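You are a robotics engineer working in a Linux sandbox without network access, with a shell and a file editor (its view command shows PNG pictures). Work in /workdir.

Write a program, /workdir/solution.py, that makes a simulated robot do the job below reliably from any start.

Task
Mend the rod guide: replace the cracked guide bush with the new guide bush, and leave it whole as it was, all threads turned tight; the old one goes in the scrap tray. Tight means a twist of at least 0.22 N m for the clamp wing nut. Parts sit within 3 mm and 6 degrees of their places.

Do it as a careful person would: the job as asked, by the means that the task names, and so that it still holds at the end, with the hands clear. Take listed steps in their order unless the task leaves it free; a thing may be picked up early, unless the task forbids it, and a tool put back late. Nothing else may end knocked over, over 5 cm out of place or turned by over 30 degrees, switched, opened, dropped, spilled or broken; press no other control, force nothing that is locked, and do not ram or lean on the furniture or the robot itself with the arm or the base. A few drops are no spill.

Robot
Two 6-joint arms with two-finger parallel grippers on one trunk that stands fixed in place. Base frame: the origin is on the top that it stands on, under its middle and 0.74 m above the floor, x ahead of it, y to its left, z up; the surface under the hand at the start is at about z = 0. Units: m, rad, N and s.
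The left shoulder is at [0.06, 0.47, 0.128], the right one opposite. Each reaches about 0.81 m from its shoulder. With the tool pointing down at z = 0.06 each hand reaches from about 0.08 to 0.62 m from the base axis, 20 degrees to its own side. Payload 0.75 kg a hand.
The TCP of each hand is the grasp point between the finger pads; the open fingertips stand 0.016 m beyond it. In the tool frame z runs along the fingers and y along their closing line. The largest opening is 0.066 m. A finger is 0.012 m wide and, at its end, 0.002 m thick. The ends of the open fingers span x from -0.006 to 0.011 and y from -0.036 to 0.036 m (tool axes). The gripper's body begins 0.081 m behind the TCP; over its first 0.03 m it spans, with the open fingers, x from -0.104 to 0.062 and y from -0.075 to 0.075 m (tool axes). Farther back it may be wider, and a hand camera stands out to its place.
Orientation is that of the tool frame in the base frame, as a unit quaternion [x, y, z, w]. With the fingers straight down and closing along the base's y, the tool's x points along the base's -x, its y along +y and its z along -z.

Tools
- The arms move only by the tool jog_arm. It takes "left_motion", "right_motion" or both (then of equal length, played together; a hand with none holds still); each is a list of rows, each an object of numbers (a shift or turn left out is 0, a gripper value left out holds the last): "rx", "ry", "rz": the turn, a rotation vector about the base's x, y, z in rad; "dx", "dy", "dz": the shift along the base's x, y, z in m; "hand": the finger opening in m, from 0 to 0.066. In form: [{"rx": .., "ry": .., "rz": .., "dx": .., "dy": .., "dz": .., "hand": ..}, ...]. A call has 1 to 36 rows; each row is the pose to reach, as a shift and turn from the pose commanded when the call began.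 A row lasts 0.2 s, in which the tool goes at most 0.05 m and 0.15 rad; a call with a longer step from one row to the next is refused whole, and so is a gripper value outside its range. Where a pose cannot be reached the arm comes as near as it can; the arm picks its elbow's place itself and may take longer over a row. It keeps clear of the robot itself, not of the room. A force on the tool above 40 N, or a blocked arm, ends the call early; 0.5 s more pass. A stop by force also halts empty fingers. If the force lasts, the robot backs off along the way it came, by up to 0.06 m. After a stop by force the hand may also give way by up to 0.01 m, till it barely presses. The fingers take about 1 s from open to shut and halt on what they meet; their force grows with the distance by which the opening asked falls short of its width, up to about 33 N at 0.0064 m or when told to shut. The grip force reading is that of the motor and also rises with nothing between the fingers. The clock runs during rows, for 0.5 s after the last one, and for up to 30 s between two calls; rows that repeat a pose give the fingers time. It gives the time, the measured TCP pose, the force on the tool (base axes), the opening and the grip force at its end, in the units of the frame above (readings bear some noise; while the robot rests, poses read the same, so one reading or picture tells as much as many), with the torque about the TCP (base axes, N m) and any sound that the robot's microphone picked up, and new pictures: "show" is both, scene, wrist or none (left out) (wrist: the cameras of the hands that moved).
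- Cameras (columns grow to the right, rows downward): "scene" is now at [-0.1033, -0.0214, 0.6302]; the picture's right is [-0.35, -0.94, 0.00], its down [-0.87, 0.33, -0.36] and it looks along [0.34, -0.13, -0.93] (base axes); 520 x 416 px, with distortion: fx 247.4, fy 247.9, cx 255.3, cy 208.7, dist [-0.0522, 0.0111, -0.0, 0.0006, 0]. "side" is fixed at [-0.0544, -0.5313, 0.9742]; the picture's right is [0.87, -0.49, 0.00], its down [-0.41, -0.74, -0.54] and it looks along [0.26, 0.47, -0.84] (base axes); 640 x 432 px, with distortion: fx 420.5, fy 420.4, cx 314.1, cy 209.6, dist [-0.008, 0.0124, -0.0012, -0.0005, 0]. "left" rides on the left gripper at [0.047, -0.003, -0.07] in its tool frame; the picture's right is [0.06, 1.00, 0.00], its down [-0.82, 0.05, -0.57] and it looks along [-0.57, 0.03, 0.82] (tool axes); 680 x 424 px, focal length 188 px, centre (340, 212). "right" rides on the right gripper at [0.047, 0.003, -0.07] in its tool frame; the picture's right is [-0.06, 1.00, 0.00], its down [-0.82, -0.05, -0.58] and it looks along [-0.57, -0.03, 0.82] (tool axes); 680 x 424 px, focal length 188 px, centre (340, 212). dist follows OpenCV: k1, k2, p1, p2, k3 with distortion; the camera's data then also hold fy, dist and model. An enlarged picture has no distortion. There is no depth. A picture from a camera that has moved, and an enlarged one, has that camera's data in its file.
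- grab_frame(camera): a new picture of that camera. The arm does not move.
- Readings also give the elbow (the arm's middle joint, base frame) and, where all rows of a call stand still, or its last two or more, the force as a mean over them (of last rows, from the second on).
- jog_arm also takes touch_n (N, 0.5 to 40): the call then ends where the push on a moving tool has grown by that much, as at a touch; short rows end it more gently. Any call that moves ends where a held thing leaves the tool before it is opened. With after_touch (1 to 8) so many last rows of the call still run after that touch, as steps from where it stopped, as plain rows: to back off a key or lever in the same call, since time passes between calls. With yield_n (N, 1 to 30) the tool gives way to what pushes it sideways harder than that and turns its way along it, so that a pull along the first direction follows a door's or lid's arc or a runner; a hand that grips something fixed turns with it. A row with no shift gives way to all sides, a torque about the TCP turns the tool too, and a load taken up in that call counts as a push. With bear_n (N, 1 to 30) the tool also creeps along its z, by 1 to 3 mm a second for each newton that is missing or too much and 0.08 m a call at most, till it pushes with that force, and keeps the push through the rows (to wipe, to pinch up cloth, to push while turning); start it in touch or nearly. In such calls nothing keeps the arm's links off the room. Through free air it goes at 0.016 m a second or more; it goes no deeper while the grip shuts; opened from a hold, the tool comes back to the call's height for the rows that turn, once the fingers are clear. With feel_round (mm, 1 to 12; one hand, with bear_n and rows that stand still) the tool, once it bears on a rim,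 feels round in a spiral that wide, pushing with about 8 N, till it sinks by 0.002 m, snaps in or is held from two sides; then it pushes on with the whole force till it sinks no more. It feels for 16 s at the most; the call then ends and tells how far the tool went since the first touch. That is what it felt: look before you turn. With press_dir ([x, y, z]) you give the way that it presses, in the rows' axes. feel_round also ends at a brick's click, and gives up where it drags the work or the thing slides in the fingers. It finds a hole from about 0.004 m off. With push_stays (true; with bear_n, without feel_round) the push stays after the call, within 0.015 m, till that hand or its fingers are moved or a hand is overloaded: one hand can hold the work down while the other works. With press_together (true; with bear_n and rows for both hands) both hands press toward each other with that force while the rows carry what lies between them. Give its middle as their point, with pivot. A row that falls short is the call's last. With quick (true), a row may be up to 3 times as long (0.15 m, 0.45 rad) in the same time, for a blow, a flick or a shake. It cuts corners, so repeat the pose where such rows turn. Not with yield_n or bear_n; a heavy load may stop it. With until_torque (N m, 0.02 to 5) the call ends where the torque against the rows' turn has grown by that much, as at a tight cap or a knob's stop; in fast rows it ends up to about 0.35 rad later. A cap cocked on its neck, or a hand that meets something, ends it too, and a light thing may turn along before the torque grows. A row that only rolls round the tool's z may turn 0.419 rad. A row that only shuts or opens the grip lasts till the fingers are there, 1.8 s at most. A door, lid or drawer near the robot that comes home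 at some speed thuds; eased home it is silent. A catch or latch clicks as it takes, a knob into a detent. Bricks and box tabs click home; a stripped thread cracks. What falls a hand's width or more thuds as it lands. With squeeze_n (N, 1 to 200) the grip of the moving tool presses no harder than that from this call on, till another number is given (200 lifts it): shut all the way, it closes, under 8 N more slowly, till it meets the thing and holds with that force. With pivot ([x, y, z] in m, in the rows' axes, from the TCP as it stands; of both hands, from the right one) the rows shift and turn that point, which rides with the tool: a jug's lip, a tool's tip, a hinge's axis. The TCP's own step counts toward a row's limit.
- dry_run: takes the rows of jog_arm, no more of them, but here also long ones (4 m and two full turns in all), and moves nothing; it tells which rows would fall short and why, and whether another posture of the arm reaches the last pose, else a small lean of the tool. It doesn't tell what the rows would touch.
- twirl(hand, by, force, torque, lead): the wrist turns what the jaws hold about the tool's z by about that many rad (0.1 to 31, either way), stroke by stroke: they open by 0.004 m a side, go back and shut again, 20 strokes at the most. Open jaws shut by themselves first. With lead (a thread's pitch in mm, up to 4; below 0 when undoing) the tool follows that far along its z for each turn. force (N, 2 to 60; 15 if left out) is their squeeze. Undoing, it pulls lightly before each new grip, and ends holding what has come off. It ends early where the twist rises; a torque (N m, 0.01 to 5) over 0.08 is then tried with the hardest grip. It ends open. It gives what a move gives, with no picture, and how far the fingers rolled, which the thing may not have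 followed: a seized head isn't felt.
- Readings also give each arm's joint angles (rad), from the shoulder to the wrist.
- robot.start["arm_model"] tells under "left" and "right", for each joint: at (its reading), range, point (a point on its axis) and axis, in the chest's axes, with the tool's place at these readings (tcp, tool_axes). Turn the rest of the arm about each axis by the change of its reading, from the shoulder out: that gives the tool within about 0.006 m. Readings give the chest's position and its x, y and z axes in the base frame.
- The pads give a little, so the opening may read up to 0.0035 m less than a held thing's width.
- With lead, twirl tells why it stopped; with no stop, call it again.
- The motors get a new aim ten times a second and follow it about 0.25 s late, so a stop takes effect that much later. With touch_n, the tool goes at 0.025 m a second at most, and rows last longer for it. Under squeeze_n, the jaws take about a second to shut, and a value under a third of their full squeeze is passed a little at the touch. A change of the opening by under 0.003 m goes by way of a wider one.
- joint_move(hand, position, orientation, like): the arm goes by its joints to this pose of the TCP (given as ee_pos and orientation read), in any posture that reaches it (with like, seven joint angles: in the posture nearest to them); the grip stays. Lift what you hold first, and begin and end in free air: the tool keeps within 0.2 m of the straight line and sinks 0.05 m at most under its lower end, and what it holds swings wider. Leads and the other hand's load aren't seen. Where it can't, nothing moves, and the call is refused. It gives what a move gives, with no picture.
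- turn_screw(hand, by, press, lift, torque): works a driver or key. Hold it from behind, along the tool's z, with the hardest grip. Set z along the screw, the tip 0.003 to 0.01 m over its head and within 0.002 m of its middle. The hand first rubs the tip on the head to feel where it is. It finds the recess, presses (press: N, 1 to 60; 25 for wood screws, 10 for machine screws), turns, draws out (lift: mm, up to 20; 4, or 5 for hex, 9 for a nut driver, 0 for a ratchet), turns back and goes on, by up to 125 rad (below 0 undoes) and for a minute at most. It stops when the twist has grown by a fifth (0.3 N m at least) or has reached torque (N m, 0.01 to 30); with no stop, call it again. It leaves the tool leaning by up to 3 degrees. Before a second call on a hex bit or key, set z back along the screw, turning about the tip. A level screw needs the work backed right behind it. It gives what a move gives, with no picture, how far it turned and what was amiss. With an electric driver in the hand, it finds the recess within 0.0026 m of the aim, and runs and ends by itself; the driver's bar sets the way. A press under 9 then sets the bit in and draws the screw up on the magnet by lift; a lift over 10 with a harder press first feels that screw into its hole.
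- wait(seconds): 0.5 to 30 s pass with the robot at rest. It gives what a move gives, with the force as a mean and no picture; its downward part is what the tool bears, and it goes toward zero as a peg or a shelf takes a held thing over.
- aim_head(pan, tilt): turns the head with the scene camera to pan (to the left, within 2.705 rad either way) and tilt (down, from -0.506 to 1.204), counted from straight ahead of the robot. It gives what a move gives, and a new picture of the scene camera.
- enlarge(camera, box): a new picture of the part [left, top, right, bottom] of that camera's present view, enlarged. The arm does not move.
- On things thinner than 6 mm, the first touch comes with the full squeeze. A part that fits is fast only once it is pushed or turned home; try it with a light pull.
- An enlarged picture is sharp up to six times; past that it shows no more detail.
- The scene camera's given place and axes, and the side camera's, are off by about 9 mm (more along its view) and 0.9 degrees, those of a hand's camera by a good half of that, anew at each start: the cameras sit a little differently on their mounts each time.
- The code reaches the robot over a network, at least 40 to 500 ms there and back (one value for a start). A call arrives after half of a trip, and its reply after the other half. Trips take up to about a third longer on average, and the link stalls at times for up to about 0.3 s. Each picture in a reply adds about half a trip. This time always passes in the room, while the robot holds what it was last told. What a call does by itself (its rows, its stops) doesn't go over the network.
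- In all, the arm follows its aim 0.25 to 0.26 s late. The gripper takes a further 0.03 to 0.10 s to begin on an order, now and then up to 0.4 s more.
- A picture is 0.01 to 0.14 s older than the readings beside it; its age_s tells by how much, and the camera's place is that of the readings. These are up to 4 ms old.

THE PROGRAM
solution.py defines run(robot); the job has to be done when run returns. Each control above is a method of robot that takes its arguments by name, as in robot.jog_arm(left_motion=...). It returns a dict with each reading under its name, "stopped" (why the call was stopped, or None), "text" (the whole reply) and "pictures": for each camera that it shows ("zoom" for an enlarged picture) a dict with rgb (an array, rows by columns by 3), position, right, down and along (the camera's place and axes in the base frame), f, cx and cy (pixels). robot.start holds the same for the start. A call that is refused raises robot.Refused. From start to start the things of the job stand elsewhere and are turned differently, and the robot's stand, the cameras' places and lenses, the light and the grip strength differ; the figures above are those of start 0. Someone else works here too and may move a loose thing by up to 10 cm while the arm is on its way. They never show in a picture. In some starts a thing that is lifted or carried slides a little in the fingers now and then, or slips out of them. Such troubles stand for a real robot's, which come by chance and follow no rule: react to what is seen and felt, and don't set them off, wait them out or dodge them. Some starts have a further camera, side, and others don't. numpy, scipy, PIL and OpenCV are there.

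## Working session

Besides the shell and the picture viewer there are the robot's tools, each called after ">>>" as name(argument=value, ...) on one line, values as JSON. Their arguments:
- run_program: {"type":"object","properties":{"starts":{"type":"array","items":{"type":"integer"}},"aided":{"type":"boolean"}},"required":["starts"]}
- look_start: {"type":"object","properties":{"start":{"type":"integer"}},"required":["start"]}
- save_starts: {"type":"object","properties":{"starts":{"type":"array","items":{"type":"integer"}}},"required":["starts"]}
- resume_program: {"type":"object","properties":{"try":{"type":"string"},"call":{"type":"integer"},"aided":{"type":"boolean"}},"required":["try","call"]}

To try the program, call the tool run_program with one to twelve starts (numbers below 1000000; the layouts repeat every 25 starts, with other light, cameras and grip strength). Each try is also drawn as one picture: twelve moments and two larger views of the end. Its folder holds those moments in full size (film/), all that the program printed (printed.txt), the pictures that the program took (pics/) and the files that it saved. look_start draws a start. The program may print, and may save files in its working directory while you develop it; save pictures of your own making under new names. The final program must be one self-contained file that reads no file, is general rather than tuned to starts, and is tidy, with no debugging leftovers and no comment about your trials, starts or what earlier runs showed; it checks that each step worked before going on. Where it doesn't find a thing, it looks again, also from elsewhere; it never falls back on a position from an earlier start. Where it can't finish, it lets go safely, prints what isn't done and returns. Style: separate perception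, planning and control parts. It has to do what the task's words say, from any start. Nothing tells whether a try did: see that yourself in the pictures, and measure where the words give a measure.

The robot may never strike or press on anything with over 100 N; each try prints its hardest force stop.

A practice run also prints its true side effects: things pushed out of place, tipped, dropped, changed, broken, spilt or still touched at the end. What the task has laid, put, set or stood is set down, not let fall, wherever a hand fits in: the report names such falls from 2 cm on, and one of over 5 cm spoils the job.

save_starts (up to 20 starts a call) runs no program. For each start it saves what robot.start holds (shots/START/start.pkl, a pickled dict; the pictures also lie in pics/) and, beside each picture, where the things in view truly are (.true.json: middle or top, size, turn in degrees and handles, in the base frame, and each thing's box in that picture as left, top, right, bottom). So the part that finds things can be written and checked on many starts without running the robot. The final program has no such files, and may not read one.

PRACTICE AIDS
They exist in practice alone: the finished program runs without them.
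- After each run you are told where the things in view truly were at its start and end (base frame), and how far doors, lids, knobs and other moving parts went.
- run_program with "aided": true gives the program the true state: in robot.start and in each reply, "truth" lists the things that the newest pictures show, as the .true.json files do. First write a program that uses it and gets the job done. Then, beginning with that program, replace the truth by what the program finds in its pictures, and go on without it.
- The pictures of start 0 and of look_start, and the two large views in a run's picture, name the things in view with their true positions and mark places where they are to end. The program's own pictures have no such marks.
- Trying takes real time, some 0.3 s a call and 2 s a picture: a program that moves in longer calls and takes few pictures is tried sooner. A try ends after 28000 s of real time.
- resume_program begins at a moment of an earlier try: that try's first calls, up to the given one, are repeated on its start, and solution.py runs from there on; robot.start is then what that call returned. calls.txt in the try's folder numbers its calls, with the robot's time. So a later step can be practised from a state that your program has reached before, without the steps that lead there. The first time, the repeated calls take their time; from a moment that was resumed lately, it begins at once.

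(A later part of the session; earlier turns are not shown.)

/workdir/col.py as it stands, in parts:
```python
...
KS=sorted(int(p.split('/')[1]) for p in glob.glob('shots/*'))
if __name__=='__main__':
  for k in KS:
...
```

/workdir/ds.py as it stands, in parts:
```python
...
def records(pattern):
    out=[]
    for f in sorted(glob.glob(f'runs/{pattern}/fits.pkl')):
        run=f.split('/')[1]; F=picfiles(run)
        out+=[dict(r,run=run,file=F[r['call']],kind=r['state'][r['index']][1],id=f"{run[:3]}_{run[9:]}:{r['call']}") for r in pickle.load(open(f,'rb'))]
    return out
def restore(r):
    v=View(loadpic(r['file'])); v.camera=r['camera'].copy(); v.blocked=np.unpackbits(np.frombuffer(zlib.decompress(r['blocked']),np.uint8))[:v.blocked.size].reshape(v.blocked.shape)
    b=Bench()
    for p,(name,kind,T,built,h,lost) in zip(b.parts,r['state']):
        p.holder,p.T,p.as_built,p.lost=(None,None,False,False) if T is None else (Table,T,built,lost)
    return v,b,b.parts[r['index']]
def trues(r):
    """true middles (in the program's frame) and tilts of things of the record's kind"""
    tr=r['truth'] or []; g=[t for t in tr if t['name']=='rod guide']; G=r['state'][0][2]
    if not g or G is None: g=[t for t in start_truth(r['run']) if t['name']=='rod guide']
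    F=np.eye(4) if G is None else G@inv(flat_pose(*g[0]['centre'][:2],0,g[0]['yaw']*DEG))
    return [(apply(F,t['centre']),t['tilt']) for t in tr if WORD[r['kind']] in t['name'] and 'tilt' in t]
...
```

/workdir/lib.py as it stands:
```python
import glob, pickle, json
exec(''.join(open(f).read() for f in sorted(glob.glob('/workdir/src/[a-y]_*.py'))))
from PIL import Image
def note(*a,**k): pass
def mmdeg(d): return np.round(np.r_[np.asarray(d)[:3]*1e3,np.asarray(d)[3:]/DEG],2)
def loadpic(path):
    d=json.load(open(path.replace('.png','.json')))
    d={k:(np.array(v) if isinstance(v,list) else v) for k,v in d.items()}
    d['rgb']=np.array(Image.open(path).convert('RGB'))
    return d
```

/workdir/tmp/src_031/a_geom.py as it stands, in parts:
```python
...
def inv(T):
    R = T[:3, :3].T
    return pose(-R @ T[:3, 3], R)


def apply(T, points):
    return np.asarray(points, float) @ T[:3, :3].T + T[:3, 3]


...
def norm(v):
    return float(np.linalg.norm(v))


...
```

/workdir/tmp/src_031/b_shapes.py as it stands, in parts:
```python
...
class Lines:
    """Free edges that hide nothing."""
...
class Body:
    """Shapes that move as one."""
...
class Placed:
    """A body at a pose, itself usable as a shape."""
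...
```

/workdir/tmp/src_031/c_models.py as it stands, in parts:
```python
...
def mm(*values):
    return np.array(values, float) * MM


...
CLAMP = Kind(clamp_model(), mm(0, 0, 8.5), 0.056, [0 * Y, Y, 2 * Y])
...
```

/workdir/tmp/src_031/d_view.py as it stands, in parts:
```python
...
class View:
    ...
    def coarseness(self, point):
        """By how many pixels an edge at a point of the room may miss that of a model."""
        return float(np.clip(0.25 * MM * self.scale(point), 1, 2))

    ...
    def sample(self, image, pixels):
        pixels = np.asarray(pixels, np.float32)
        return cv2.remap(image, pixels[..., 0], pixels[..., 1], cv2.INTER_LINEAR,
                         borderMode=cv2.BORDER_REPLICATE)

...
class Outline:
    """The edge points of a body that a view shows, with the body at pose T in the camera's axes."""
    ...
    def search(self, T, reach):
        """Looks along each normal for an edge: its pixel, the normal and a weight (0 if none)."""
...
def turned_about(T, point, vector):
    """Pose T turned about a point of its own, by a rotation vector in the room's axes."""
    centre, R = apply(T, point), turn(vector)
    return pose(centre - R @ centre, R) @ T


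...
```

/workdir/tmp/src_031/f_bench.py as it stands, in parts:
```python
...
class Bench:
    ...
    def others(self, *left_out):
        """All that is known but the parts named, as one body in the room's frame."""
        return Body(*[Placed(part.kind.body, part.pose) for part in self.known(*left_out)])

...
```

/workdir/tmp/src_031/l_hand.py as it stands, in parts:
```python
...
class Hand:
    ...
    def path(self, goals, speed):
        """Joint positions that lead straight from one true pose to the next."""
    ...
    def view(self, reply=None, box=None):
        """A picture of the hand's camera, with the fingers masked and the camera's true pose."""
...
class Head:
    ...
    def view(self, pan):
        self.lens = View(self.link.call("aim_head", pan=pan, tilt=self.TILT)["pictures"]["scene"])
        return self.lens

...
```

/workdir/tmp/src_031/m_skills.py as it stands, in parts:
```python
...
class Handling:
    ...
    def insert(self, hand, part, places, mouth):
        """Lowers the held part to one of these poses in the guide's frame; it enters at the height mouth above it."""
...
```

View /workdir/tmp/m.png

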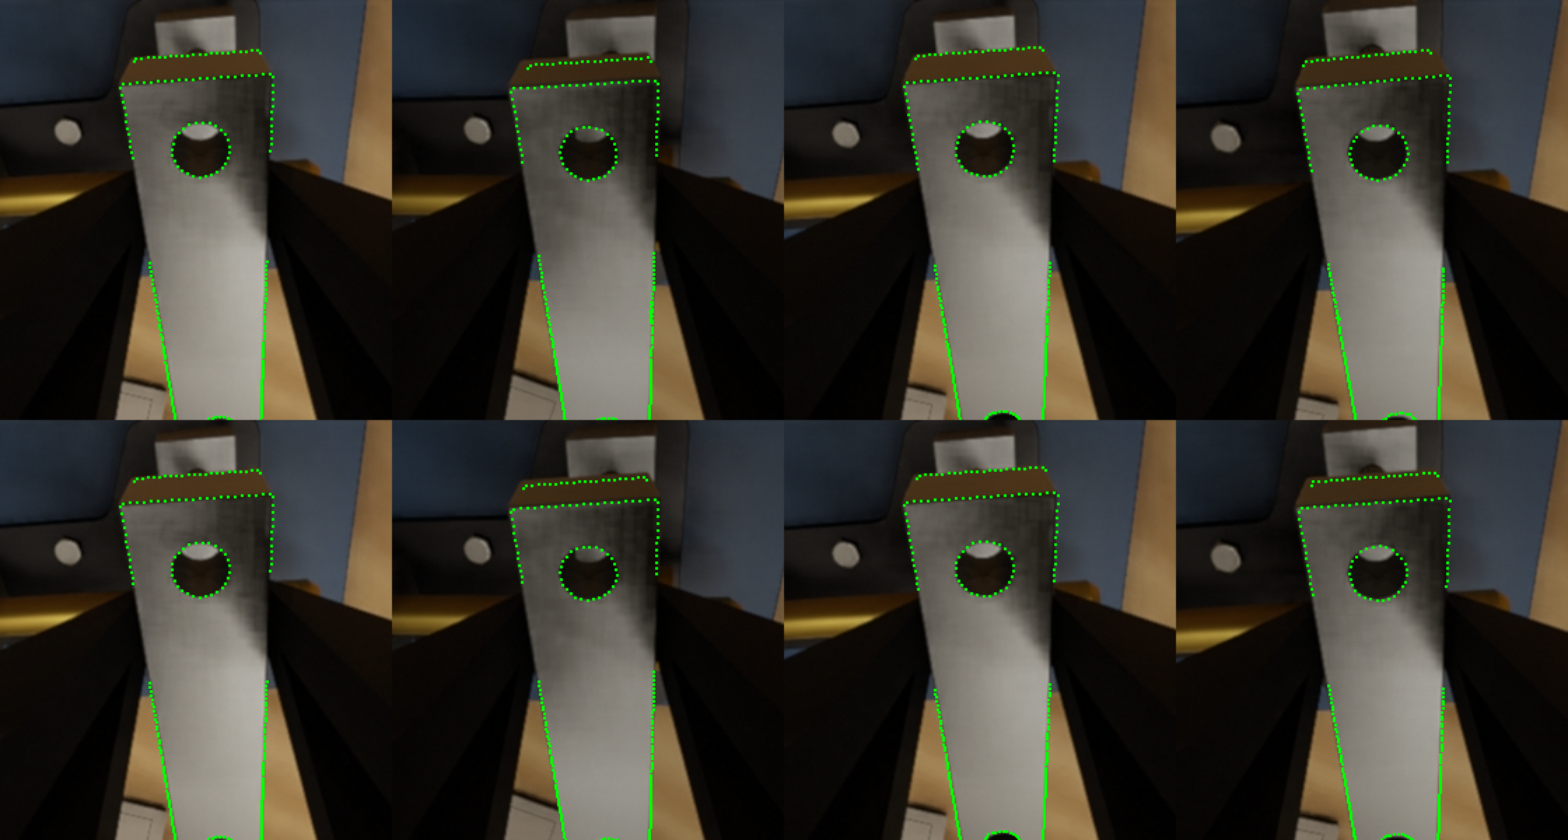

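```bash
cd /workdir && cat > tmp/q3.py <<'E'
import sys; sys.path.insert(0,'/workdir')
from ds import *
GROOVE = Body(Lines([(mm(-10, y, 0), mm(10, y, 0)) for y in (-13.5, 13.5)]))
def rims(view,T,others,reach=3):
    over = turned_about(T, CLAMP.middle, T[:3, 1] * np.pi)
    on_back = T if T[2, 2] < 0 else over
    seen = inv(view.camera) @ on_back
    o = Outline(view, GROOVE, seen,[Placed(others,inv(on_back))],2.0)
    if len(o.points)<8: return None
    c=view.coarseness(T[:3,3]); t,n,w=o.search(seen,reach*c)
    across, along = (np.linalg.norm(np.subtract(*view.sample(view.smooth, [t + way, t - way])), axis=1) for way in (1.5 * n, n[:, ::-1] * (1.5, -1.5)))
    return len(o.points),round(float((w>0).mean()),2),round(float(w.mean()),2),round(float((w*(along<.3*across)).mean()),2)
if __name__=='__main__':
  R=[r for p in('027_*','028_*','030_*','032_*') for r in records(p) if r['kind']=='CLAMP']
  up=[];dn=[]
  for r in R:
    T=r['T']; tr=trues(r); h=r['state'][r['index']][4]
    if abs(T[2,2])<.8 or not tr or r['share']<.37: continue
    c,tilt=tr[0]
    if norm((c-apply(T,CLAMP.middle))[:2])>.02: continue
    v,b,part=restore(r); x=rims(v,T,b.others(part))
    if x is None: continue
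    (up if tilt<40 else dn if tilt>140 else []).append((x[::-1],r['id'],r['what'],h,round(r['share'],2),'thinks '+('up' if T[2,2]>0 else 'down')))
  print(len(up),len(dn))
  for u in sorted(up)[-14:]: print('UP',u)
  for u in sorted(dn): print('DN',u)
E
python3 tmp/q3.py
```

```text
Traceback (most recent call last):
  File "/workdir/tmp/q3.py", line 17, in <module>
    T=r['T']; tr=trues(r); h=r['state'][r['index']][4]
                 ~~~~~^^^
  File "/workdir/ds.py", line 27, in trues
    if not g or G is None: g=[t for t in start_truth(r['run']) if t['name']=='rod guide']
                                         ~~~~~~~~~~~^^^^^^^^^^
  File "/workdir/ds.py", line 31, in start_truth
    def start_truth(run): return pickle.load(open(f'runs/{run}/log.pkl','rb'))[0][2]['truth']
                                 ~~~~~~~~~~~~~~~~~~~~~~~~~~~~~~~~~~~~~~~~~~~~~~~~~~~^^^^^^^^^
KeyError: 'truth'
```

```bash
cd /workdir && for d in runs/027_*; do grep -nE "seize clamp False" $d/log.txt | cut -d: -f1 | while read n; do echo "== $d"; tail -n +$n $d/log.txt | grep -v " arm \[" | awk '{print} /confirm/{exit}' | grep -E "seize|held|rest|feed|confirm|TROUBLE|fed|go right|go left" | tail -n +1 | awk '/rest/{f=1} f||/seize/' | cut -c1-130 | awk '/feed/{g=1} !/go /||g' | head -18; done; done | head -120
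```

```text
== runs/027_start182
169 seize clamp False ([0.3, 2.6, -1.1], [-0.14, -0.02, -0.07], 0.0232, 25.2)
172 rest True 3.39 [-0.76 -0 -0.65 0.02]
175 held clamp [0.17 0.26 1.9 -0.86 0.01 -0.03] 23.2
176   fed -1.1 -1.9
177   fed -1.1 -1.7
178   fed 1.9 1.4
179   fed 7.1 11.3
180 feed -0.2 -7.2 ([-2.1, -2.2, 0.4], [0.07, -0.05, -0.04], 0.0232, 24.8)
182 go right [1.6 0.32 1.39 0.1 -0.54 -0.03]
183 go right [0.2 -1.57 -0.35 -0.22 0.22 -0.12]
185 go right [0.32 -0.01 -2.5 -0.5 0.77 -0.34]
186 confirm clamp 0.6 [0.56 0.51 0.51 0.52 0.59 0.6 0.41] [269.36 -317.14 9.03 2.56 -89.19 -3.13]
== runs/027_start182
202 seize clamp False ([4.3, 2.5, -0.1], [-0.09, 0.05, 0.07], 0.0168, 25.0)
205 rest True 1.05 [-0.7 -0.04 0.71 0.01]
207 held clamp [4.9 1.28 -0.65 0.14 4.6 -1.17] 16.4
208   fed 1.1 -0.6
209   fed 0.0 -1.5
210   fed 0.4 -2.9
211   fed 1.9 1.7
212   fed 6.4 12.9
213 feed -6.2 -12.6 ([2.6, -0.9, -1.3], [0.03, 0.09, 0.08], 0.0163, 25.0)
215 go right [2.29 0.35 2.77 -0.15 -0.66 -0.07]
216 go right [1.55 0.51 0.96 0.31 -0.34 -0.03]
218 go right [-0.65 -0.29 -3.07 -0.41 0.6 -0.09]
219 confirm clamp 0.86 [0.79 0.24 0.78 0.78 0.79 0.18 0.78] [244.7 -311.17 -3.36 -0.93 -2.41 149.71]
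== runs/027_start183
173 seize clamp False ([0.4, -1.3, -0.2], [0.12, 0.0, 0.02], 0.0163, 33.2)
176 rest True 0.89 [0.64 -0 0.77 0.01]
179 held clamp [-3.89 -2.51 0.17 0.28 0.07 -0.44] 16.3
180   fed 0.6 -0.6
181   fed -0.7 -2.7
182   fed 2.3 0.2
183   fed 7.2 8.0
184 feed -0.1 -7.3 ([-3.4, 0.1, 0.3], [0.12, -0.01, -0.03], 0.0163, 33.3)
186 go right [0.78 -0.14 -0.45 -0.04 -0.39 0.28]
187 go right [0.67 -0.27 0.64 -0.06 0.02 0.14]
189 go right [-0 0.35 -2.96 -0.19 0.36 -0.05]
190 confirm clamp 0.83 [0.79 0.69 0.69 0.8 0.8 0.62 0.84] [303.12 -256.13 -2.66 -2.04 -4.4 178.49]
```

```bash
cd /workdir && sed -i "s/('027_\*','028_\*','030_\*','032_\*')/('023_*','027_*','030_*','032_*')/" tmp/q3.py && python3 tmp/q3.py
```

```text
255 98
UP ((0.02, 0.04, 0.1, 60), '027_186:268', 'measure', 'Hand', 0.94, 'thinks up')
UP ((0.02, 0.06, 0.18, 62), '027_178:243', 'measure', 'Hand', 0.85, 'thinks up')
UP ((0.03, 0.03, 0.1, 62), '030_68:149', 'measure', 'Hand', 0.83, 'thinks up')
UP ((0.03, 0.04, 0.1, 62), '023_103:662', 'measure', 'Part', 0.96, 'thinks up')
UP ((0.03, 0.07, 0.2, 60), '030_37:149', 'measure', 'Hand', 0.85, 'thinks up')
UP ((0.03, 0.08, 0.15, 62), '027_182:342', 'measure', 'Hand', 0.83, 'thinks up')
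UP ((0.04, 0.05, 0.13, 60), '023_100:1450', 'measure', 'Hand', 0.84, 'thinks up')
UP ((0.05, 0.05, 0.09, 64), '027_178:130', 'measure', 'Part', 0.85, 'thinks up')
UP ((0.06, 0.1, 0.28, 64), '030_43:264', 'measure', 'Hand', 0.9, 'thinks up')
UP ((0.07, 0.1, 0.25, 60), '027_186:270', 'measure', 'Hand', 0.9, 'thinks up')
UP ((0.07, 0.11, 0.27, 62), '027_182:344', 'measure', 'Hand', 0.83, 'thinks up')
UP ((0.18, 0.2, 0.39, 64), '023_103:665', 'measure', 'Part', 0.92, 'thinks up')
UP ((0.21, 0.23, 0.37, 60), '027_178:141', 'measure', 'Hand', 0.9, 'thinks up')
UP ((0.21, 0.29, 0.5, 62), '023_103:676', 'measure', 'Hand', 0.84, 'thinks up')
DN ((0.6, 0.7, 0.92, 60), '023_103:785', 'measure', 'type', 0.84, 'thinks down')
DN ((0.64, 0.74, 0.97, 62), '023_103:815', 'measure', 'type', 0.83, 'thinks down')
DN ((0.67, 0.74, 0.87, 62), '023_100:1360', 'measure', 'Hand', 0.78, 'thinks down')
DN ((0.69, 0.76, 0.92, 62), '023_100:1002', 'measure', 'Hand', 0.81, 'thinks down')
DN ((0.69, 0.81, 0.9, 62), '023_100:1331', 'measure', 'Hand', 0.81, 'thinks down')
DN ((0.7, 0.85, 0.98, 62), '023_100:1091', 'measure', 'Hand', 0.79, 'thinks down')
DN ((0.71, 0.76, 0.93, 60), '023_103:727', 'measure', 'type', 0.82, 'thinks down')
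DN ((0.71, 0.82, 1.0, 62), '023_100:1273', 'measure', 'Hand', 0.82, 'thinks down')
DN ((0.71, 0.83, 1.0, 62), '023_100:1033', 'measure', 'Hand', 0.81, 'thinks down')
DN ((0.72, 0.82, 0.98, 62), '023_100:1062', 'measure', 'Hand', 0.79, 'thinks down')
DN ((0.72, 0.83, 0.97, 62), '023_100:1215', 'measure', 'Hand', 0.81, 'thinks down')
DN ((0.72, 0.85, 0.98, 62), '023_100:1150', 'measure', 'Hand', 0.79, 'thinks down')
DN ((0.73, 0.82, 0.94, 62), '023_100:1302', 'measure', 'Hand', 0.82, 'thinks down')
DN ((0.73, 0.83, 0.97, 62), '023_100:1185', 'measure', 'Hand', 0.81, 'thinks down')
DN ((0.73, 0.86, 0.98, 62), '023_100:974', 'measure', 'Hand', 0.81, 'thinks down')
DN ((0.74, 0.78, 0.94, 62), '023_100:1121', 'measure', 'Hand', 0.79, 'thinks down')
DN ((0.74, 0.8, 0.92, 62), '023_100:1389', 'measure', 'Hand', 0.81, 'thinks down')
DN ((0.75, 0.87, 1.0, 60), '023_103:756', 'measure', 'type', 0.88, 'thinks down')
DN ((0.76, 0.89, 1.0, 60), '023_100:1115', 'measure', 'type', 0.91, 'thinks down')
DN ((0.77, 0.85, 0.94, 62), '023_100:1244', 'measure', 'Hand', 0.8, 'thinks down')
DN ((0.77, 0.88, 1.0, 60), '023_100:1179', 'measure', 'type', 0.92, 'thinks down')
DN ((0.78, 0.86, 1.0, 60), '023_100:1297', 'measure', 'type', 0.87, 'thinks down')
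DN ((0.79, 0.88, 1.0, 60), '023_100:1240', 'measure', 'type', 0.91, 'thinks down')
DN ((0.8, 0.87, 0.98, 62), '023_103:819', 'measure', 'Hand', 0.78, 'thinks down')
DN ((0.8, 0.88, 0.98, 60), '023_100:1356', 'measure', 'type', 0.92, 'thinks down')
DN ((0.8, 0.91, 1.0, 60), '023_100:1210', 'measure', 'type', 0.88, 'thinks down')
DN ((0.81, 0.87, 0.97, 62), '023_103:732', 'measure', 'Hand', 0.78, 'thinks down')
DN ((0.82, 0.88, 0.98, 62), '023_103:790', 'measure', 'Hand', 0.8, 'thinks down')
DN ((0.82, 0.89, 0.98, 62), '023_103:760', 'measure', 'Hand', 0.78, 'thinks down')
DN ((0.82, 0.92, 1.0, 60), '023_100:1146', 'measure', 'type', 0.91, 'thinks down')
DN ((0.83, 0.94, 1.0, 60), '023_100:998', 'measure', 'type', 0.91, 'thinks down')
DN ((0.86, 0.94, 0.98, 60), '023_100:1087', 'measure', 'type', 0.91, 'thinks down')
DN ((0.88, 0.91, 1.0, 60), '023_100:1027', 'measure', 'type', 0.91, 'thinks down')
DN ((0.88, 0.95, 1.0, 56), '027_182:172', 'measure', 'Hand', 0.91, 'thinks down')
DN ((0.9, 0.96, 1.0, 60), '023_100:970', 'measure', 'type', 0.9, 'thinks down')
DN ((0.92, 0.96, 1.0, 60), '023_100:1269', 'measure', 'type', 0.91, 'thinks down')
DN ((0.96, 1.0, 1.0, 56), '027_182:163', 'measure', 'type', 0.95, 'thinks down')
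DN ((0.97, 0.98, 1.0, 54), '023_100:1170', 'measure', 'type', 0.92, 'thinks down')
DN ((0.97, 0.99, 1.0, 54), '023_100:1137', 'measure', 'type', 0.91, 'thinks down')
DN ((0.97, 1.0, 1.0, 62), '023_103:703', 'measure', 'Hand', 0.79, 'thinks down')
DN ((0.98, 1.0, 1.0, 54), '023_100:962', 'measure', 'type', 0.93, 'thinks down')
DN ((0.98, 1.0, 1.0, 54), '023_103:719', 'measure', 'type', 0.9, 'thinks down')
DN ((0.98, 1.0, 1.0, 56), '023_100:990', 'measure', 'type', 0.91, 'thinks down')
DN ((0.99, 0.99, 1.0, 54), '023_100:1018', 'measure', 'type', 0.92, 'thinks down')
DN ((0.99, 0.99, 1.0, 54), '023_100:1078', 'measure', 'type', 0.93, 'thinks down')
DN ((0.99, 0.99, 1.0, 54), '023_100:1201', 'measure', 'type', 0.92, 'thinks down')
DN ((1.0, 1.0, 1.0, 36), '023_100:928', 'search', 'type', 0.8, 'thinks down')
DN ((1.0, 1.0, 1.0, 42), '023_100:1016', 'confirm', 'type', np.float64(0.81), 'thinks down')
DN ((1.0, 1.0, 1.0, 42), '023_100:1076', 'confirm', 'type', np.float64(0.81), 'thinks down')
DN ((1.0, 1.0, 1.0, 42), '023_100:1135', 'confirm', 'type', np.float64(0.8), 'thinks down')
DN ((1.0, 1.0, 1.0, 42), '023_100:1168', 'confirm', 'type', np.float64(0.82), 'thinks down')
DN ((1.0, 1.0, 1.0, 42), '023_100:1199', 'confirm', 'type', np.float64(0.81), 'thinks down')
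DN ((1.0, 1.0, 1.0, 42), '023_100:1256', 'search', 'type', 0.83, 'thinks down')
DN ((1.0, 1.0, 1.0, 42), '023_100:1345', 'confirm', 'type', np.float64(0.79), 'thinks down')
DN ((1.0, 1.0, 1.0, 42), '023_103:686', 'search', 'type', 0.73, 'thinks down')
DN ((1.0, 1.0, 1.0, 42), '023_103:715', 'search', 'type', 0.79, 'thinks down')
DN ((1.0, 1.0, 1.0, 42), '023_103:744', 'search', 'type', 0.8, 'thinks down')
DN ((1.0, 1.0, 1.0, 42), '023_103:772', 'search', 'type', 0.82, 'thinks down')
DN ((1.0, 1.0, 1.0, 42), '023_103:802', 'search', 'type', 0.79, 'thinks down')
DN ((1.0, 1.0, 1.0, 44), '023_100:1014', 'search', 'type', 0.85, 'thinks down')
DN ((1.0, 1.0, 1.0, 44), '023_100:1074', 'search', 'type', 0.84, 'thinks down')
DN ((1.0, 1.0, 1.0, 44), '023_100:1103', 'search', 'type', 0.84, 'thinks down')
DN ((1.0, 1.0, 1.0, 44), '023_100:1133', 'search', 'type', 0.83, 'thinks down')
DN ((1.0, 1.0, 1.0, 44), '023_100:1166', 'search', 'type', 0.83, 'thinks down')
DN ((1.0, 1.0, 1.0, 44), '023_100:1197', 'search', 'type', 0.84, 'thinks down')
DN ((1.0, 1.0, 1.0, 44), '023_100:1227', 'search', 'type', 0.82, 'thinks down')
DN ((1.0, 1.0, 1.0, 44), '023_100:1285', 'search', 'type', 0.85, 'thinks down')
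DN ((1.0, 1.0, 1.0, 44), '023_100:1343', 'search', 'type', 0.81, 'thinks down')
DN ((1.0, 1.0, 1.0, 44), '023_100:958', 'search', 'type', 0.82, 'thinks down')
DN ((1.0, 1.0, 1.0, 44), '023_100:986', 'search', 'type', 0.84, 'thinks down')
DN ((1.0, 1.0, 1.0, 46), '023_100:1105', 'confirm', 'type', np.float64(0.77), 'thinks down')
DN ((1.0, 1.0, 1.0, 46), '023_100:1229', 'confirm', 'type', np.float64(0.78), 'thinks down')
DN ((1.0, 1.0, 1.0, 46), '023_100:1258', 'confirm', 'type', np.float64(0.77), 'thinks down')
DN ((1.0, 1.0, 1.0, 46), '023_100:1287', 'confirm', 'type', np.float64(0.79), 'thinks down')
DN ((1.0, 1.0, 1.0, 46), '023_100:960', 'confirm', 'type', np.float64(0.77), 'thinks down')
DN ((1.0, 1.0, 1.0, 46), '023_100:988', 'confirm', 'type', np.float64(0.78), 'thinks down')
DN ((1.0, 1.0, 1.0, 46), '023_103:688', 'confirm', 'type', np.float64(0.74), 'thinks down')
DN ((1.0, 1.0, 1.0, 46), '023_103:717', 'confirm', 'type', np.float64(0.77), 'thinks down')
DN ((1.0, 1.0, 1.0, 46), '023_103:746', 'confirm', 'type', np.float64(0.79), 'thinks down')
DN ((1.0, 1.0, 1.0, 46), '023_103:774', 'confirm', 'type', np.float64(0.78), 'thinks down')
DN ((1.0, 1.0, 1.0, 46), '023_103:804', 'confirm', 'type', np.float64(0.78), 'thinks down')
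DN ((1.0, 1.0, 1.0, 46), '027_182:151', 'search', 'type', 0.79, 'thinks down')
DN ((1.0, 1.0, 1.0, 46), '027_182:153', 'confirm', 'type', np.float64(0.73), 'thinks down')
DN ((1.0, 1.0, 1.0, 48), '023_100:930', 'confirm', 'type', np.float64(0.74), 'thinks down')
DN ((1.0, 1.0, 1.0, 50), '027_182:155', 'measure', 'type', 0.93, 'thinks down')
DN ((1.0, 1.0, 1.0, 54), '023_100:1107', 'measure', 'type', 0.91, 'thinks down')
DN ((1.0, 1.0, 1.0, 54), '023_100:1231', 'measure', 'type', 0.9, 'thinks down')
DN ((1.0, 1.0, 1.0, 54), '023_100:1260', 'measure', 'type', 0.91, 'thinks down')
DN ((1.0, 1.0, 1.0, 54), '023_100:1289', 'measure', 'type', 0.92, 'thinks down')
DN ((1.0, 1.0, 1.0, 54), '023_100:1347', 'measure', 'type', 0.93, 'thinks down')
DN ((1.0, 1.0, 1.0, 54), '023_100:932', 'measure', 'type', 0.97, 'thinks down')
DN ((1.0, 1.0, 1.0, 54), '023_103:690', 'measure', 'type', 0.9, 'thinks down')
DN ((1.0, 1.0, 1.0, 54), '023_103:748', 'measure', 'type', 0.89, 'thinks down')
DN ((1.0, 1.0, 1.0, 54), '023_103:776', 'measure', 'type', 0.91, 'thinks down')
DN ((1.0, 1.0, 1.0, 54), '023_103:806', 'measure', 'type', 0.91, 'thinks down')
DN ((1.0, 1.0, 1.0, 60), '023_100:940', 'measure', 'type', 0.91, 'thinks down')
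DN ((1.0, 1.0, 1.0, 60), '023_103:699', 'measure', 'type', 0.9, 'thinks down')
DN ((1.0, 1.0, 1.0, 62), '023_100:946', 'measure', 'Hand', 0.88, 'thinks down')
```

```bash
cd /workdir && ls src && wc -l src/* && cat ed.py && cat dev1.py | head -60
```

```text
a_geom.py
b_shapes.py
c_models.py
d_view.py
e_sight.py
f_bench.py
g_chain.py
h_estimate.py
i_plan.py
k_arm.py
l_hand.py
m_skills.py
n_job.py
z_main.py
    81 src/a_geom.py
   167 src/b_shapes.py
   154 src/c_models.py
   263 src/d_view.py
   118 src/e_sight.py
   210 src/f_bench.py
    68 src/g_chain.py
    68 src/h_estimate.py
   278 src/i_plan.py
   140 src/k_arm.py
   179 src/l_hand.py
   405 src/m_skills.py
   187 src/n_job.py
    13 src/z_main.py
  2331 total
def sub(f,a,b):
    f='/workdir/src/'+[g for g in __import__('os').listdir('/workdir/src') if g.startswith(f)][0] if len(f)==1 else f
    s=open(f).read(); assert s.count(a)==1,(f,a[:80],s.count(a)); open(f,'w').write(s.replace(a,b))
def span(f,a,b,new):
    """replace from the start of a up to (not including) b; b=None: to the end"""
    f='/workdir/src/'+[g for g in __import__('os').listdir('/workdir/src') if g.startswith(f)][0] if len(f)==1 else f
    s=open(f).read(); assert s.count(a)==1,(f,a[:80],s.count(a)); i=s.index(a); j=len(s) if b is None else s.index(b,i+1)
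    open(f,'w').write(s[:i]+new+s[j:])
STEP=[0]; DROPS=0; LAST=9; Job.TRIES=2
def inject(job,robot):
    """dev only: opens the fingers part of the way along a carry, once in each step named in DROPS"""
    rng=np.random.default_rng(int(robot.start['pictures']['right']['rgb'].sum())); left=list(DROPS if isinstance(DROPS,list) else rng.choice([1,2,3,5,6,8,9,10],DROPS,replace=False)); note("drops in",left); travel=Handling.travel
    def dropping(s,hand,goal,**o):
        part=s.load(hand); here=hand.pose
        if part and part.grasp.proper and STEP[0] in left and norm((goal-here)[:2,3])>0.04:
            left.remove(STEP[0]); t=rng.uniform(0,1)**1.3
            A,B=[raised(T,max(s.CLEAR-s.lowest(hand,T),0)) for T in(here,goal)]
            mid=pose(A[:3,3]+t*(B-A)[:3,3],turn(t*turn_vector(B@inv(A)))@A[:3,:3]@turn(rng.normal(0,.12,3)))
            hand.go(A,mid); hand.grip(hand.opening+0.008); hand.grip(0.0); note('DROP',part.name,round(t,2),np.round(apply(inv(s.bench.guide.pose),part.middle)*1e3))
            raise Trouble('dropped on purpose')
        return travel(s,hand,goal,**o)
    Handling.travel=dropping
def run(robot):
    robot,link,job,first=begin(robot)
    if DROPS: inject(job,robot)
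    try:
        for i,(name,f) in list(enumerate(job.steps()))[first:LAST]:
            note('=====',i,name,link.readings['time_s']); STEP[0]=i; job.attempt(f)
            note('truth',truthline(link,job))
            pickle.dump({**freeze(job),'next':i+1},open(f'cp_{i}.pkl','wb'))
        print('done')
    except Trouble as t: print('gave up:',i,t); note('GAVE UP',t); job.give_up()
    finally: robot.save()
```

```bash
cd /workdir && cat src/m_*.py
```

```text
# ----------------------------------------------------------------------------
# Control: handling parts
# ----------------------------------------------------------------------------

class Handling:
    """Finding, picking up, carrying and placing, each checked by sight or feel."""

    CLEAR = 0.10
    HOVER = 0.035

    def __init__(self, link):
        self.left, self.right, self.head = Hand(link, "left"), Hand(link, "right"), Head(link)
        self.bench = Bench()
        self.room = Room(self.bench)
        self.sides = deque((0.0, 0.5, -0.5))

    def load(self, hand):
        return next((part for part in self.bench.parts if part.holder is hand), None)

    def lowest(self, hand, T):
        """The height of the lowest point of the hand or its load, with the tool at this pose."""
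        load = self.load(hand)
        points = np.vstack([Z * FINGER_END, GRIPPER, *([apply(load.T, load.kind.points)] if load else [])])
        return apply(T, points)[:, 2].min()

    def travel(self, hand, goal, **options):
        """Up, across and down to a pose, with the fingers and their load above everything on the table."""
        here, stops = hand.pose, [goal]
        if norm((goal - here)[:2, 3]) > 0.012 or norm(turn_vector(goal @ inv(here))) > 0.2:
            start, end = (raised(T, max(self.CLEAR - self.lowest(hand, T), 0)) for T in (here, goal))
            stops = self.room.way(hand, start, end, goal)
        return hand.go(*stops, **options)

    def back_off(self, hand):
        """Takes a hand that could not go on a little way to where its arm is more at ease."""
        hand.arm.blocked = False
        options = [pose(turn(Z * k * np.pi / 4) @ mm(25, 0, 15)) @ hand.pose for k in range(8)]
        hand.go(options[self.room.easiest(hand, [[T] for T in options])], speed=0.008, free=False)

    def park(self, hand):
        inward = -np.sign(hand.chain.shoulder[1])
        goal = from_above(hand.chain.shoulder * (1, 1, 0) + (0.14, inward * 0.14, 0.19), heading((-1, -inward)))
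        if norm(difference(hand.pose, goal)) > 0.03:
            self.travel(hand, goal)

    def use(self, hand):
        """Makes room for this hand, and lets it find its bearings."""
        self.park(self.left if hand is self.right else self.right)
        if hand.bearings.seen_at is None:
            self.take_bearings(hand)

    def spot(self, part):
        """A part's pose as the head's camera finds it, from one side or another; None if it does not."""
        self.park(self.left)
        self.park(self.right)
        for pan in self.sides:
            view = self.head.view(pan)
            finds = self.bench.search(view, part, part.middle if part.holder else mm(200, 0, 0), self.head.closer)
            if finds:
                return finds[0].T

    def survey(self, part):
        T = self.spot(part)
        if T is None:
            raise Trouble(f"the {part.name} is not to be seen", part)
        self.bench.found(part, T)
        if part is self.bench.guide:
            self.room.chart(self.head.lens)

    def likely_spots(self, part):
        """Where a lost part was last known, where the head sees it, and round the guide, which hides things."""
        yield part.middle
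        T = self.spot(part)
        if T is not None:
            yield apply(T, part.kind.middle)
        for x, y in ((-90, -80), (-90, 80), (70, 80), (70, -80)):
            yield apply(self.bench.guide.pose, mm(x, y, 0))

    def peer(self, hand, part, spot, unlike=None):
        goal = self.room.viewpoint(hand, part, spot, unlike)
        return self.look(hand, self.travel(hand, goal, opening=FULL_OPENING, show="wrist"), False)

    def locate(self, part):
        """Finds a lost part with a hand's camera, and makes sure of it from a second side."""
        bench = self.bench
        for spot in self.likely_spots(part):
            hand = self.left if spot[1] > 0.08 else self.right
            self.use(hand)
            for find in bench.search(self.peer(hand, part, spot), part, spot, hand.closer)[:3]:
                middle = apply(find.T, part.kind.middle)
                self.peer(hand, part, middle, find.view)
                find = bench.confirm(hand.closer(middle, 0.012 + 1.45 * part.kind.radius), part, find)
                if find.rating >= bench.LIKELY:
                    return bench.found(part, find.T)
        raise Trouble(f"the {part.name} is not to be found", part)

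    def look(self, hand, reply=None, insist=True):
        """Takes the hand's bearings from the guide. insist: the guide has to be in sight from here."""
        view = hand.view(reply)
        if not self.bench.sight(hand, view, insist) and insist:
            raise Trouble("the rod guide is not where it was", self.bench.guide)
        return view

    def take_bearings(self, hand):
        """Looks at the guide from well above it, twice over if this hand never has."""
        for height in (0.17, 0.13)[:1 + (hand.bearings.seen_at is None)]:
            middle = self.bench.guide.pose[:3, 3]
            back = (hand.chain.shoulder - middle) * (1, 1, 0)
            tip = middle + unit(back) * max(0.06, norm(back) - 0.5) + Z * height
            goal = from_above(tip, heading(back) + (0.17 - height) * 10 + self.sides[0])
            view = self.look(hand, self.travel(hand, goal, show="wrist"))
        return view

    def examine(self, hand, part, spread):
        margin = 3 * spread[0] + 0.2 * part.kind.radius
        return self.bench.measure(hand.closer(part.middle, part.kind.radius + margin), part, spread)

    def find(self, hand, part, spread):
        if not self.examine(hand, part, spread):
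            raise Trouble(f"the {part.name} is not where it was", part)

    def seize(self, hand, part, places, anyhow=False):
        """Goes to a part, looks at it twice on the way down, and grips it."""
        built_in = part.holder is self.bench.guide
        spread = spread_of(1.5, 1, 1.5, 1.5) if built_in else spread_of(5, 6, 5, 5)
        for _ in range(4):
            grasp, cost = self.room.best_grasp(hand, part, places, anyhow)
            if cost == np.inf:
                raise Trouble(f"the {part.name} is out of the {hand.side} arm's reach")
            planned = part.pose @ grasp.T
            reply = self.travel(hand, planned @ pose(-Z * self.HOVER), opening=grasp.opening, show="wrist")
            self.look(hand, reply, built_in)
            self.find(hand, part, spread)
            change = difference(planned, part.pose @ grasp.T)
            if norm(change[:3]) < 6 * MM and norm(change[3:]) < 10 * DEG:
                break
        else:
            raise Trouble(f"the {part.name} does not keep its place", part)
        goal = part.pose @ grasp.T
        part.tries.append(goal)
        clear = grasp.proper and (built_in or not self.bench.over_guide(part.middle, 0.02))
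        if clear:
            hand.go(goal, speed=0.012)
        else:
            self.grope(hand, part, goal @ pose(-Z * 3 * MM))
        self.look(hand, insist=built_in)
        self.find(hand, part, spread / 2)
        goal = part.pose @ grasp.T
        hand.settle(goal if clear else self.grope(hand, part, goal), within=1 * MM)
        hand.grip(0.0)
        note("seize", part.name, grasp.proper, ft(hand))
        if abs(hand.opening + 1 * MM - grasp.width) > 2.5 * MM:
            raise Trouble(f"the {part.name} was not gripped", part)
        part.put(hand)
        part.grasp = grasp

    def grope(self, hand, part, goal):
        """Feeds the open fingers toward a part, past whatever may be near it. Returns the pose that they can reach."""
        short = hand.feed(goal, goal[:3, 2], 0.0)
        if short > 6 * MM:
            raise Trouble(f"the fingers do not get down to the {part.name}", part)
        return goal @ pose(-Z * short * (short > 2 * MM))

    def draw_out(self, hand, part):
        """Lifts the held part straight off its seat."""
        rest, height = hand.pose, 0.011
        if self.bench.over_guide(part.middle, 0.0):
            free_from = STUD_TOP + 0.008 if part.kind in (CLAMP, NUT) else ROD_HEIGHT + 0.005
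            height = max(height, free_from - self.lowest(hand, rest))
        if hand.feed(raised(rest, height), Z, 0.0) > 7 * MM:
            hand.go(rest, speed=0.006, free=False)
            hand.grip(part.grasp.opening)
            part.put(Table)
            raise Trouble(f"the {part.name} does not come off", part)
        self.check_hold(hand, part)
        part.tries.clear()

    def check_hold(self, hand, part):
        """Measures how the part sits in the fingers."""
        if hand.opening < part.grasp.width - 4.5 * MM:
            raise Trouble(f"the {part.name} slipped out of the fingers", part)
        if not self.examine(hand, part, spread_of(2, 2.5, 5, 4)):
            self.examine(hand, part, spread_of(4, 5, 14, 10))
        note("held", part.name, mmdeg(difference(inv(part.grasp.T), part.T)), round(hand.opening * 1e3, 1))

    def able_hands(self, part, places):
        """The hands that can best bring a part to one of these poses, or take it from there.

        A hand's reach is known well only once it has its bearings.
        """
        for spare in mm((10, 70), (5, 55), (0, 40)):
            hands = [hand for hand in (self.right, self.left)
                     if not places or self.room.serves(hand, part, places, *spare)]
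            if hands:
                return hands
            if self.left.bearings.seen_at is None:
                self.use(self.left)
                return self.able_hands(part, places)
        raise Trouble(f"the place of the {part.name} is out of reach")

    def fetch(self, part, places=(), anyhow=False):
        """Gets a part into a hand that can take it to one of these poses. Returns that hand.

        On the way it may have to be found again, handed on by way of the table, or, unless it may be held
        anyhow, turned up.
        """
        hands = self.able_hands(part, places)

        def effort(hand):
            cost = self.room.best_grasp(hand, part, (), anyhow and hand in hands)[1]
            return cost + 0.3 * (hand not in hands) + 0.2 * (hand is self.left)
        for _ in range(10):
            if part.lost:
                self.locate(part)
            held = part.holder in (self.right, self.left)
            hand = part.holder if held else min((self.right, self.left), key=effort)
            self.use(hand)
            if not held:
                self.seize(hand, part, places if hand in hands and not anyhow else (), anyhow and hand in hands)
                self.draw_out(hand, part)
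            if hand in hands and (anyhow or part.grasp.proper):
                return hand
            self.put_aside(hand, part, hands[0])
        raise Trouble(f"the {part.name} does not come to lie so that it can be taken")

    def let_go(self, hand, part, holder, insist):
        """Opens, draws back, and measures how the part has come to rest."""
        hand.grip(part.grasp.opening)
        part.put(holder)
        self.look(hand, hand.go(hand.pose @ pose(-Z * self.HOVER), speed=0.012, show="wrist"), insist)
        self.find(hand, part, spread_of(2, 2, 3, 3))

    def let_topple(self, hand, part):
        """Opens and draws back from a part that stands on an edge, so that it settles as it will."""
        hand.grip(part.grasp.opening)
        part.put(Table)
        part.lost = True
        hand.go(hand.pose @ pose(-Z * self.HOVER), speed=0.012)

    def tip_over(self, hand, part):
        """With the part standing on an edge, loosens the grip and draws it over that edge with the upper finger."""
        hand.grip(hand.opening + 4 * MM)
        part.put(Table)
        part.lost = True
        here = hand.pose
        back = -unit(here[:3, 2] * (1, 1, 0))
        hand.go(*[pose(back * a + Z * b) @ here for a, b in mm((14, 0), (30, 12), (45, 40))], speed=0.004, free=False)

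    def lower(self, hand, part, place, pressed):
        """Lowers the held part to this pose over a level surface, or, if pressed, until it rests on it."""
        goal = place @ inv(part.T)
        part.tries.append(goal)
        self.look(hand, self.travel(hand, raised(goal, 0.014), show="wrist"), False)
        self.check_hold(hand, part)
        if hand.feed(place @ inv(part.T) if part.grasp.proper else goal, -Z, 0.018 * pressed) > 8 * MM:
            raise Trouble(f"something is in the way of the {part.name}")
        part.tries.clear()

    def put_aside(self, hand, part, taker):
        """Sets the held part down on the bare table: to right it, or else for the hand that takes it next."""
        rest, saddle = best_rest(part.kind, part.grasp, part.T), apply(self.bench.guide.pose, SADDLE)
        hands = [hand, taker] if part.grasp.proper else [hand]
        note("rest", rest.tips, round(rest.cost, 2), np.round(rest.T[2], 3))
        self.lower(hand, part, self.room.free_place(part, rest.T, saddle, hands), rest.pressed)
        if part.grasp.proper:
            self.let_go(hand, part, Table, False)
        elif rest.tips:
            self.tip_over(hand, part)
        else:
            self.let_topple(hand, part)

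    def insert(self, hand, part, places, mouth):
        """Lowers the held part to one of these poses in the guide's frame; it enters at the height mouth above it."""
        guide = self.bench.guide
        place = places[self.room.easiest(hand, [[guide.pose @ P @ inv(part.T)] for P in places])]

        def tool(height):
            return raised(guide.pose @ place, height) @ inv(part.T)
        self.look(hand, self.travel(hand, tool(mouth + 0.016), show="wrist"))
        for _ in range(4):
            self.check_hold(hand, part)
            self.look(hand, hand.go(tool(mouth + 4 * MM), speed=0.012, show="wrist"))
            self.check_hold(hand, part)
            hand.settle(tool(mouth + 4 * MM), part.T[:3, 3])
            if hand.feed(tool(0), -Z, 6 * MM) < 4 * MM:
                break
            self.look(hand, hand.go(tool(mouth + 0.01), speed=0.006, free=False, show="wrist"))
        else:
            self.put_aside(hand, part, hand)
            raise Trouble(f"the {part.name} does not go in")
        self.let_go(hand, part, guide, True)
        note("inserted", part.name, mmdeg(difference(place, part.T)))


class Threading(Handling):
    """Turning the wing nuts by half turns of the wrist, with the fingers on the hub between the wings."""

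    PITCH = 1.25 * MM
    THREAD = 7.7 * MM
    PASSING = 0.054
    TIGHT = 0.62
    STUCK = 0.7

    def over_stud(self, hand, stud, height, roll):
        """The tool's pose on a stud's axis, with the fingers' ends at this height and the wrist at this roll."""
        tip = apply(self.bench.guide.pose, stud + Z * height)
        T = from_above(tip, heading(hand.chain.shoulder - tip))
        q = hand.joints_for(T)
        if q is None:
            raise Trouble(f"a wing nut is out of the {hand.side} arm's reach")
        return T @ pose(rotation=turn(Z * (roll - q[5])))

    def wing_roll(self, hand, nut, stud, low):
        """The wrist's roll within half a turn above low at which the fingers pass beside the wings."""
        T = self.over_stud(hand, stud, CLAMP_TOP, 0.0)
        return low + (heading((inv(T) @ nut.pose)[:3, 0]) - low) % np.pi

    def on_hub(self, hand, nut, stud, low=None):
        """The tool's pose for gripping the hub: with the wrist's roll above low, or else near its present one."""
        low = hand.arm.joints[5] - np.pi / 2 if low is None else low
        return self.over_stud(hand, stud, nut.T[2, 3] + NUT_FINGER_HEIGHT, self.wing_roll(hand, nut, stud, low))

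    def gauge(self, hand, nut, stud, reply):
        """Measures the height and turn of a nut on its stud."""
        self.look(hand, reply)
        if not self.examine(hand, nut, spread_of(0.7, 1.5, 1.5, 20)):
            raise Trouble("a wing nut is not to be seen on its stud", nut)
        note("nut at", mmdeg(difference(pose(stud), nut.T)))
        nut.T = flat_pose(*stud[:2], nut.T[2, 3], heading(nut.T[:3, 0]))

    def reach_nut(self, hand, nut, stud, low):
        self.use(hand)
        above = raised(self.on_hub(hand, nut, stud, low), 0.028)
        self.gauge(hand, nut, stud, self.travel(hand, above, opening=self.PASSING, show="wrist"))
        goal = self.on_hub(hand, nut, stud)
        self.look(hand, hand.go(raised(goal, 0.028), goal, speed=0.012, show="wrist"))
        hand.settle(self.on_hub(hand, nut, stud), within=1 * MM)

    def regrip(self, hand, nut, stud, low, look):
        reply = hand.roll(self.wing_roll(hand, nut, stud, low), self.PASSING, show="wrist" if look else "none")
        if look:
            self.gauge(hand, nut, stud, reply)
            hand.settle(self.on_hub(hand, nut, stud), within=1.2 * MM)

    def turn_nut(self, hand, nut, roll, shut=True):
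        """Rolls the wrist to this reading. shut: after gripping the hub of a nut that ought to run freely."""
        before = hand.arm.joints[5]
        if shut:
            hand.roll(roll, 0.0, until_torque=self.STUCK)
        else:
            hand.roll(roll)
        turned = before - hand.arm.joints[5]
        nut.T = raised(nut.T, turned * self.PITCH / (2 * np.pi)) @ pose(rotation=turn(Z * turned))
        note("turn", round(turned, 2), ft(hand))
        if abs(hand.opening - 2 * HUB_RADIUS) > 3.5 * MM:
            raise Trouble("a wing nut was not gripped", nut)

    def unscrew(self, hand, nut, stud):
        """Undoes a nut and lifts it off its stud."""
        low, _ = self.room.stroke_range(hand, nut.middle)
        self.reach_nut(hand, nut, stud, low + 0.2)
        for stroke in range(22):
            self.turn_nut(hand, nut, low)
            if nut.T[2, 3] > CLAMP_TOP + self.THREAD + 1 * MM:
                rest = hand.pose
                if hand.feed(raised(rest, 0.011), Z, 0.0) < 7 * MM:
                    nut.put(hand, hand.pose @ inv(rest) @ nut.pose)
                    nut.grasp = min(GRASPS[NUT], key=lambda grasp: norm(turn_vector(nut.T @ grasp.T)))
                    return self.draw_out(hand, nut)
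                hand.go(rest, free=False)
            self.regrip(hand, nut, stud, low + 0.2, stroke % 3 == 0 and nut.T[2, 3] < CLAMP_TOP + self.THREAD)
        raise Trouble("a wing nut does not come off")

    def tighten(self, hand, nut, high):
        """Turns on in small steps while the twist is watched. Tells if the nut got tight within the stroke."""
        hand.grip(0.0)
        twist = 0.0
        while hand.arm.joints[5] < high - 0.02:
            step = float(np.clip((self.TIGHT - twist) / 2.2, 0.04, 0.22))
            self.turn_nut(hand, nut, hand.arm.aim[5] + step, shut=False)
            twist = abs(hand.arm.reading("torque")[2])
            if twist >= self.TIGHT:
                return True
        return False

    def screw_down(self, hand, nut, stud):
        """Runs a nut down its stud and turns it tight."""
        low, high = self.room.stroke_range(hand, nut.middle)
        self.reach_nut(hand, nut, stud, low - 0.2)
        for stroke in range(26):
            near_seat = nut.T[2, 3] < CLAMP_TOP + 1.6 * MM
            if not near_seat:
                self.turn_nut(hand, nut, high)
            elif self.tighten(hand, nut, high):
                break
            self.regrip(hand, nut, stud, low - 0.2, stroke % 3 == 2 or nut.T[2, 3] < CLAMP_TOP + 2.3 * MM)
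        else:
            raise Trouble("a wing nut does not get tight")
        hand.roll(hand.arm.joints[5] - 0.3)
        hand.grip(self.PASSING)
        self.gauge(hand, nut, stud, hand.go(raised(hand.pose, 0.03), show="wrist"))
        if abs(nut.T[2, 3] - CLAMP_TOP) > 2.5 * MM:
            raise Trouble("a wing nut is tight before it is down")
```

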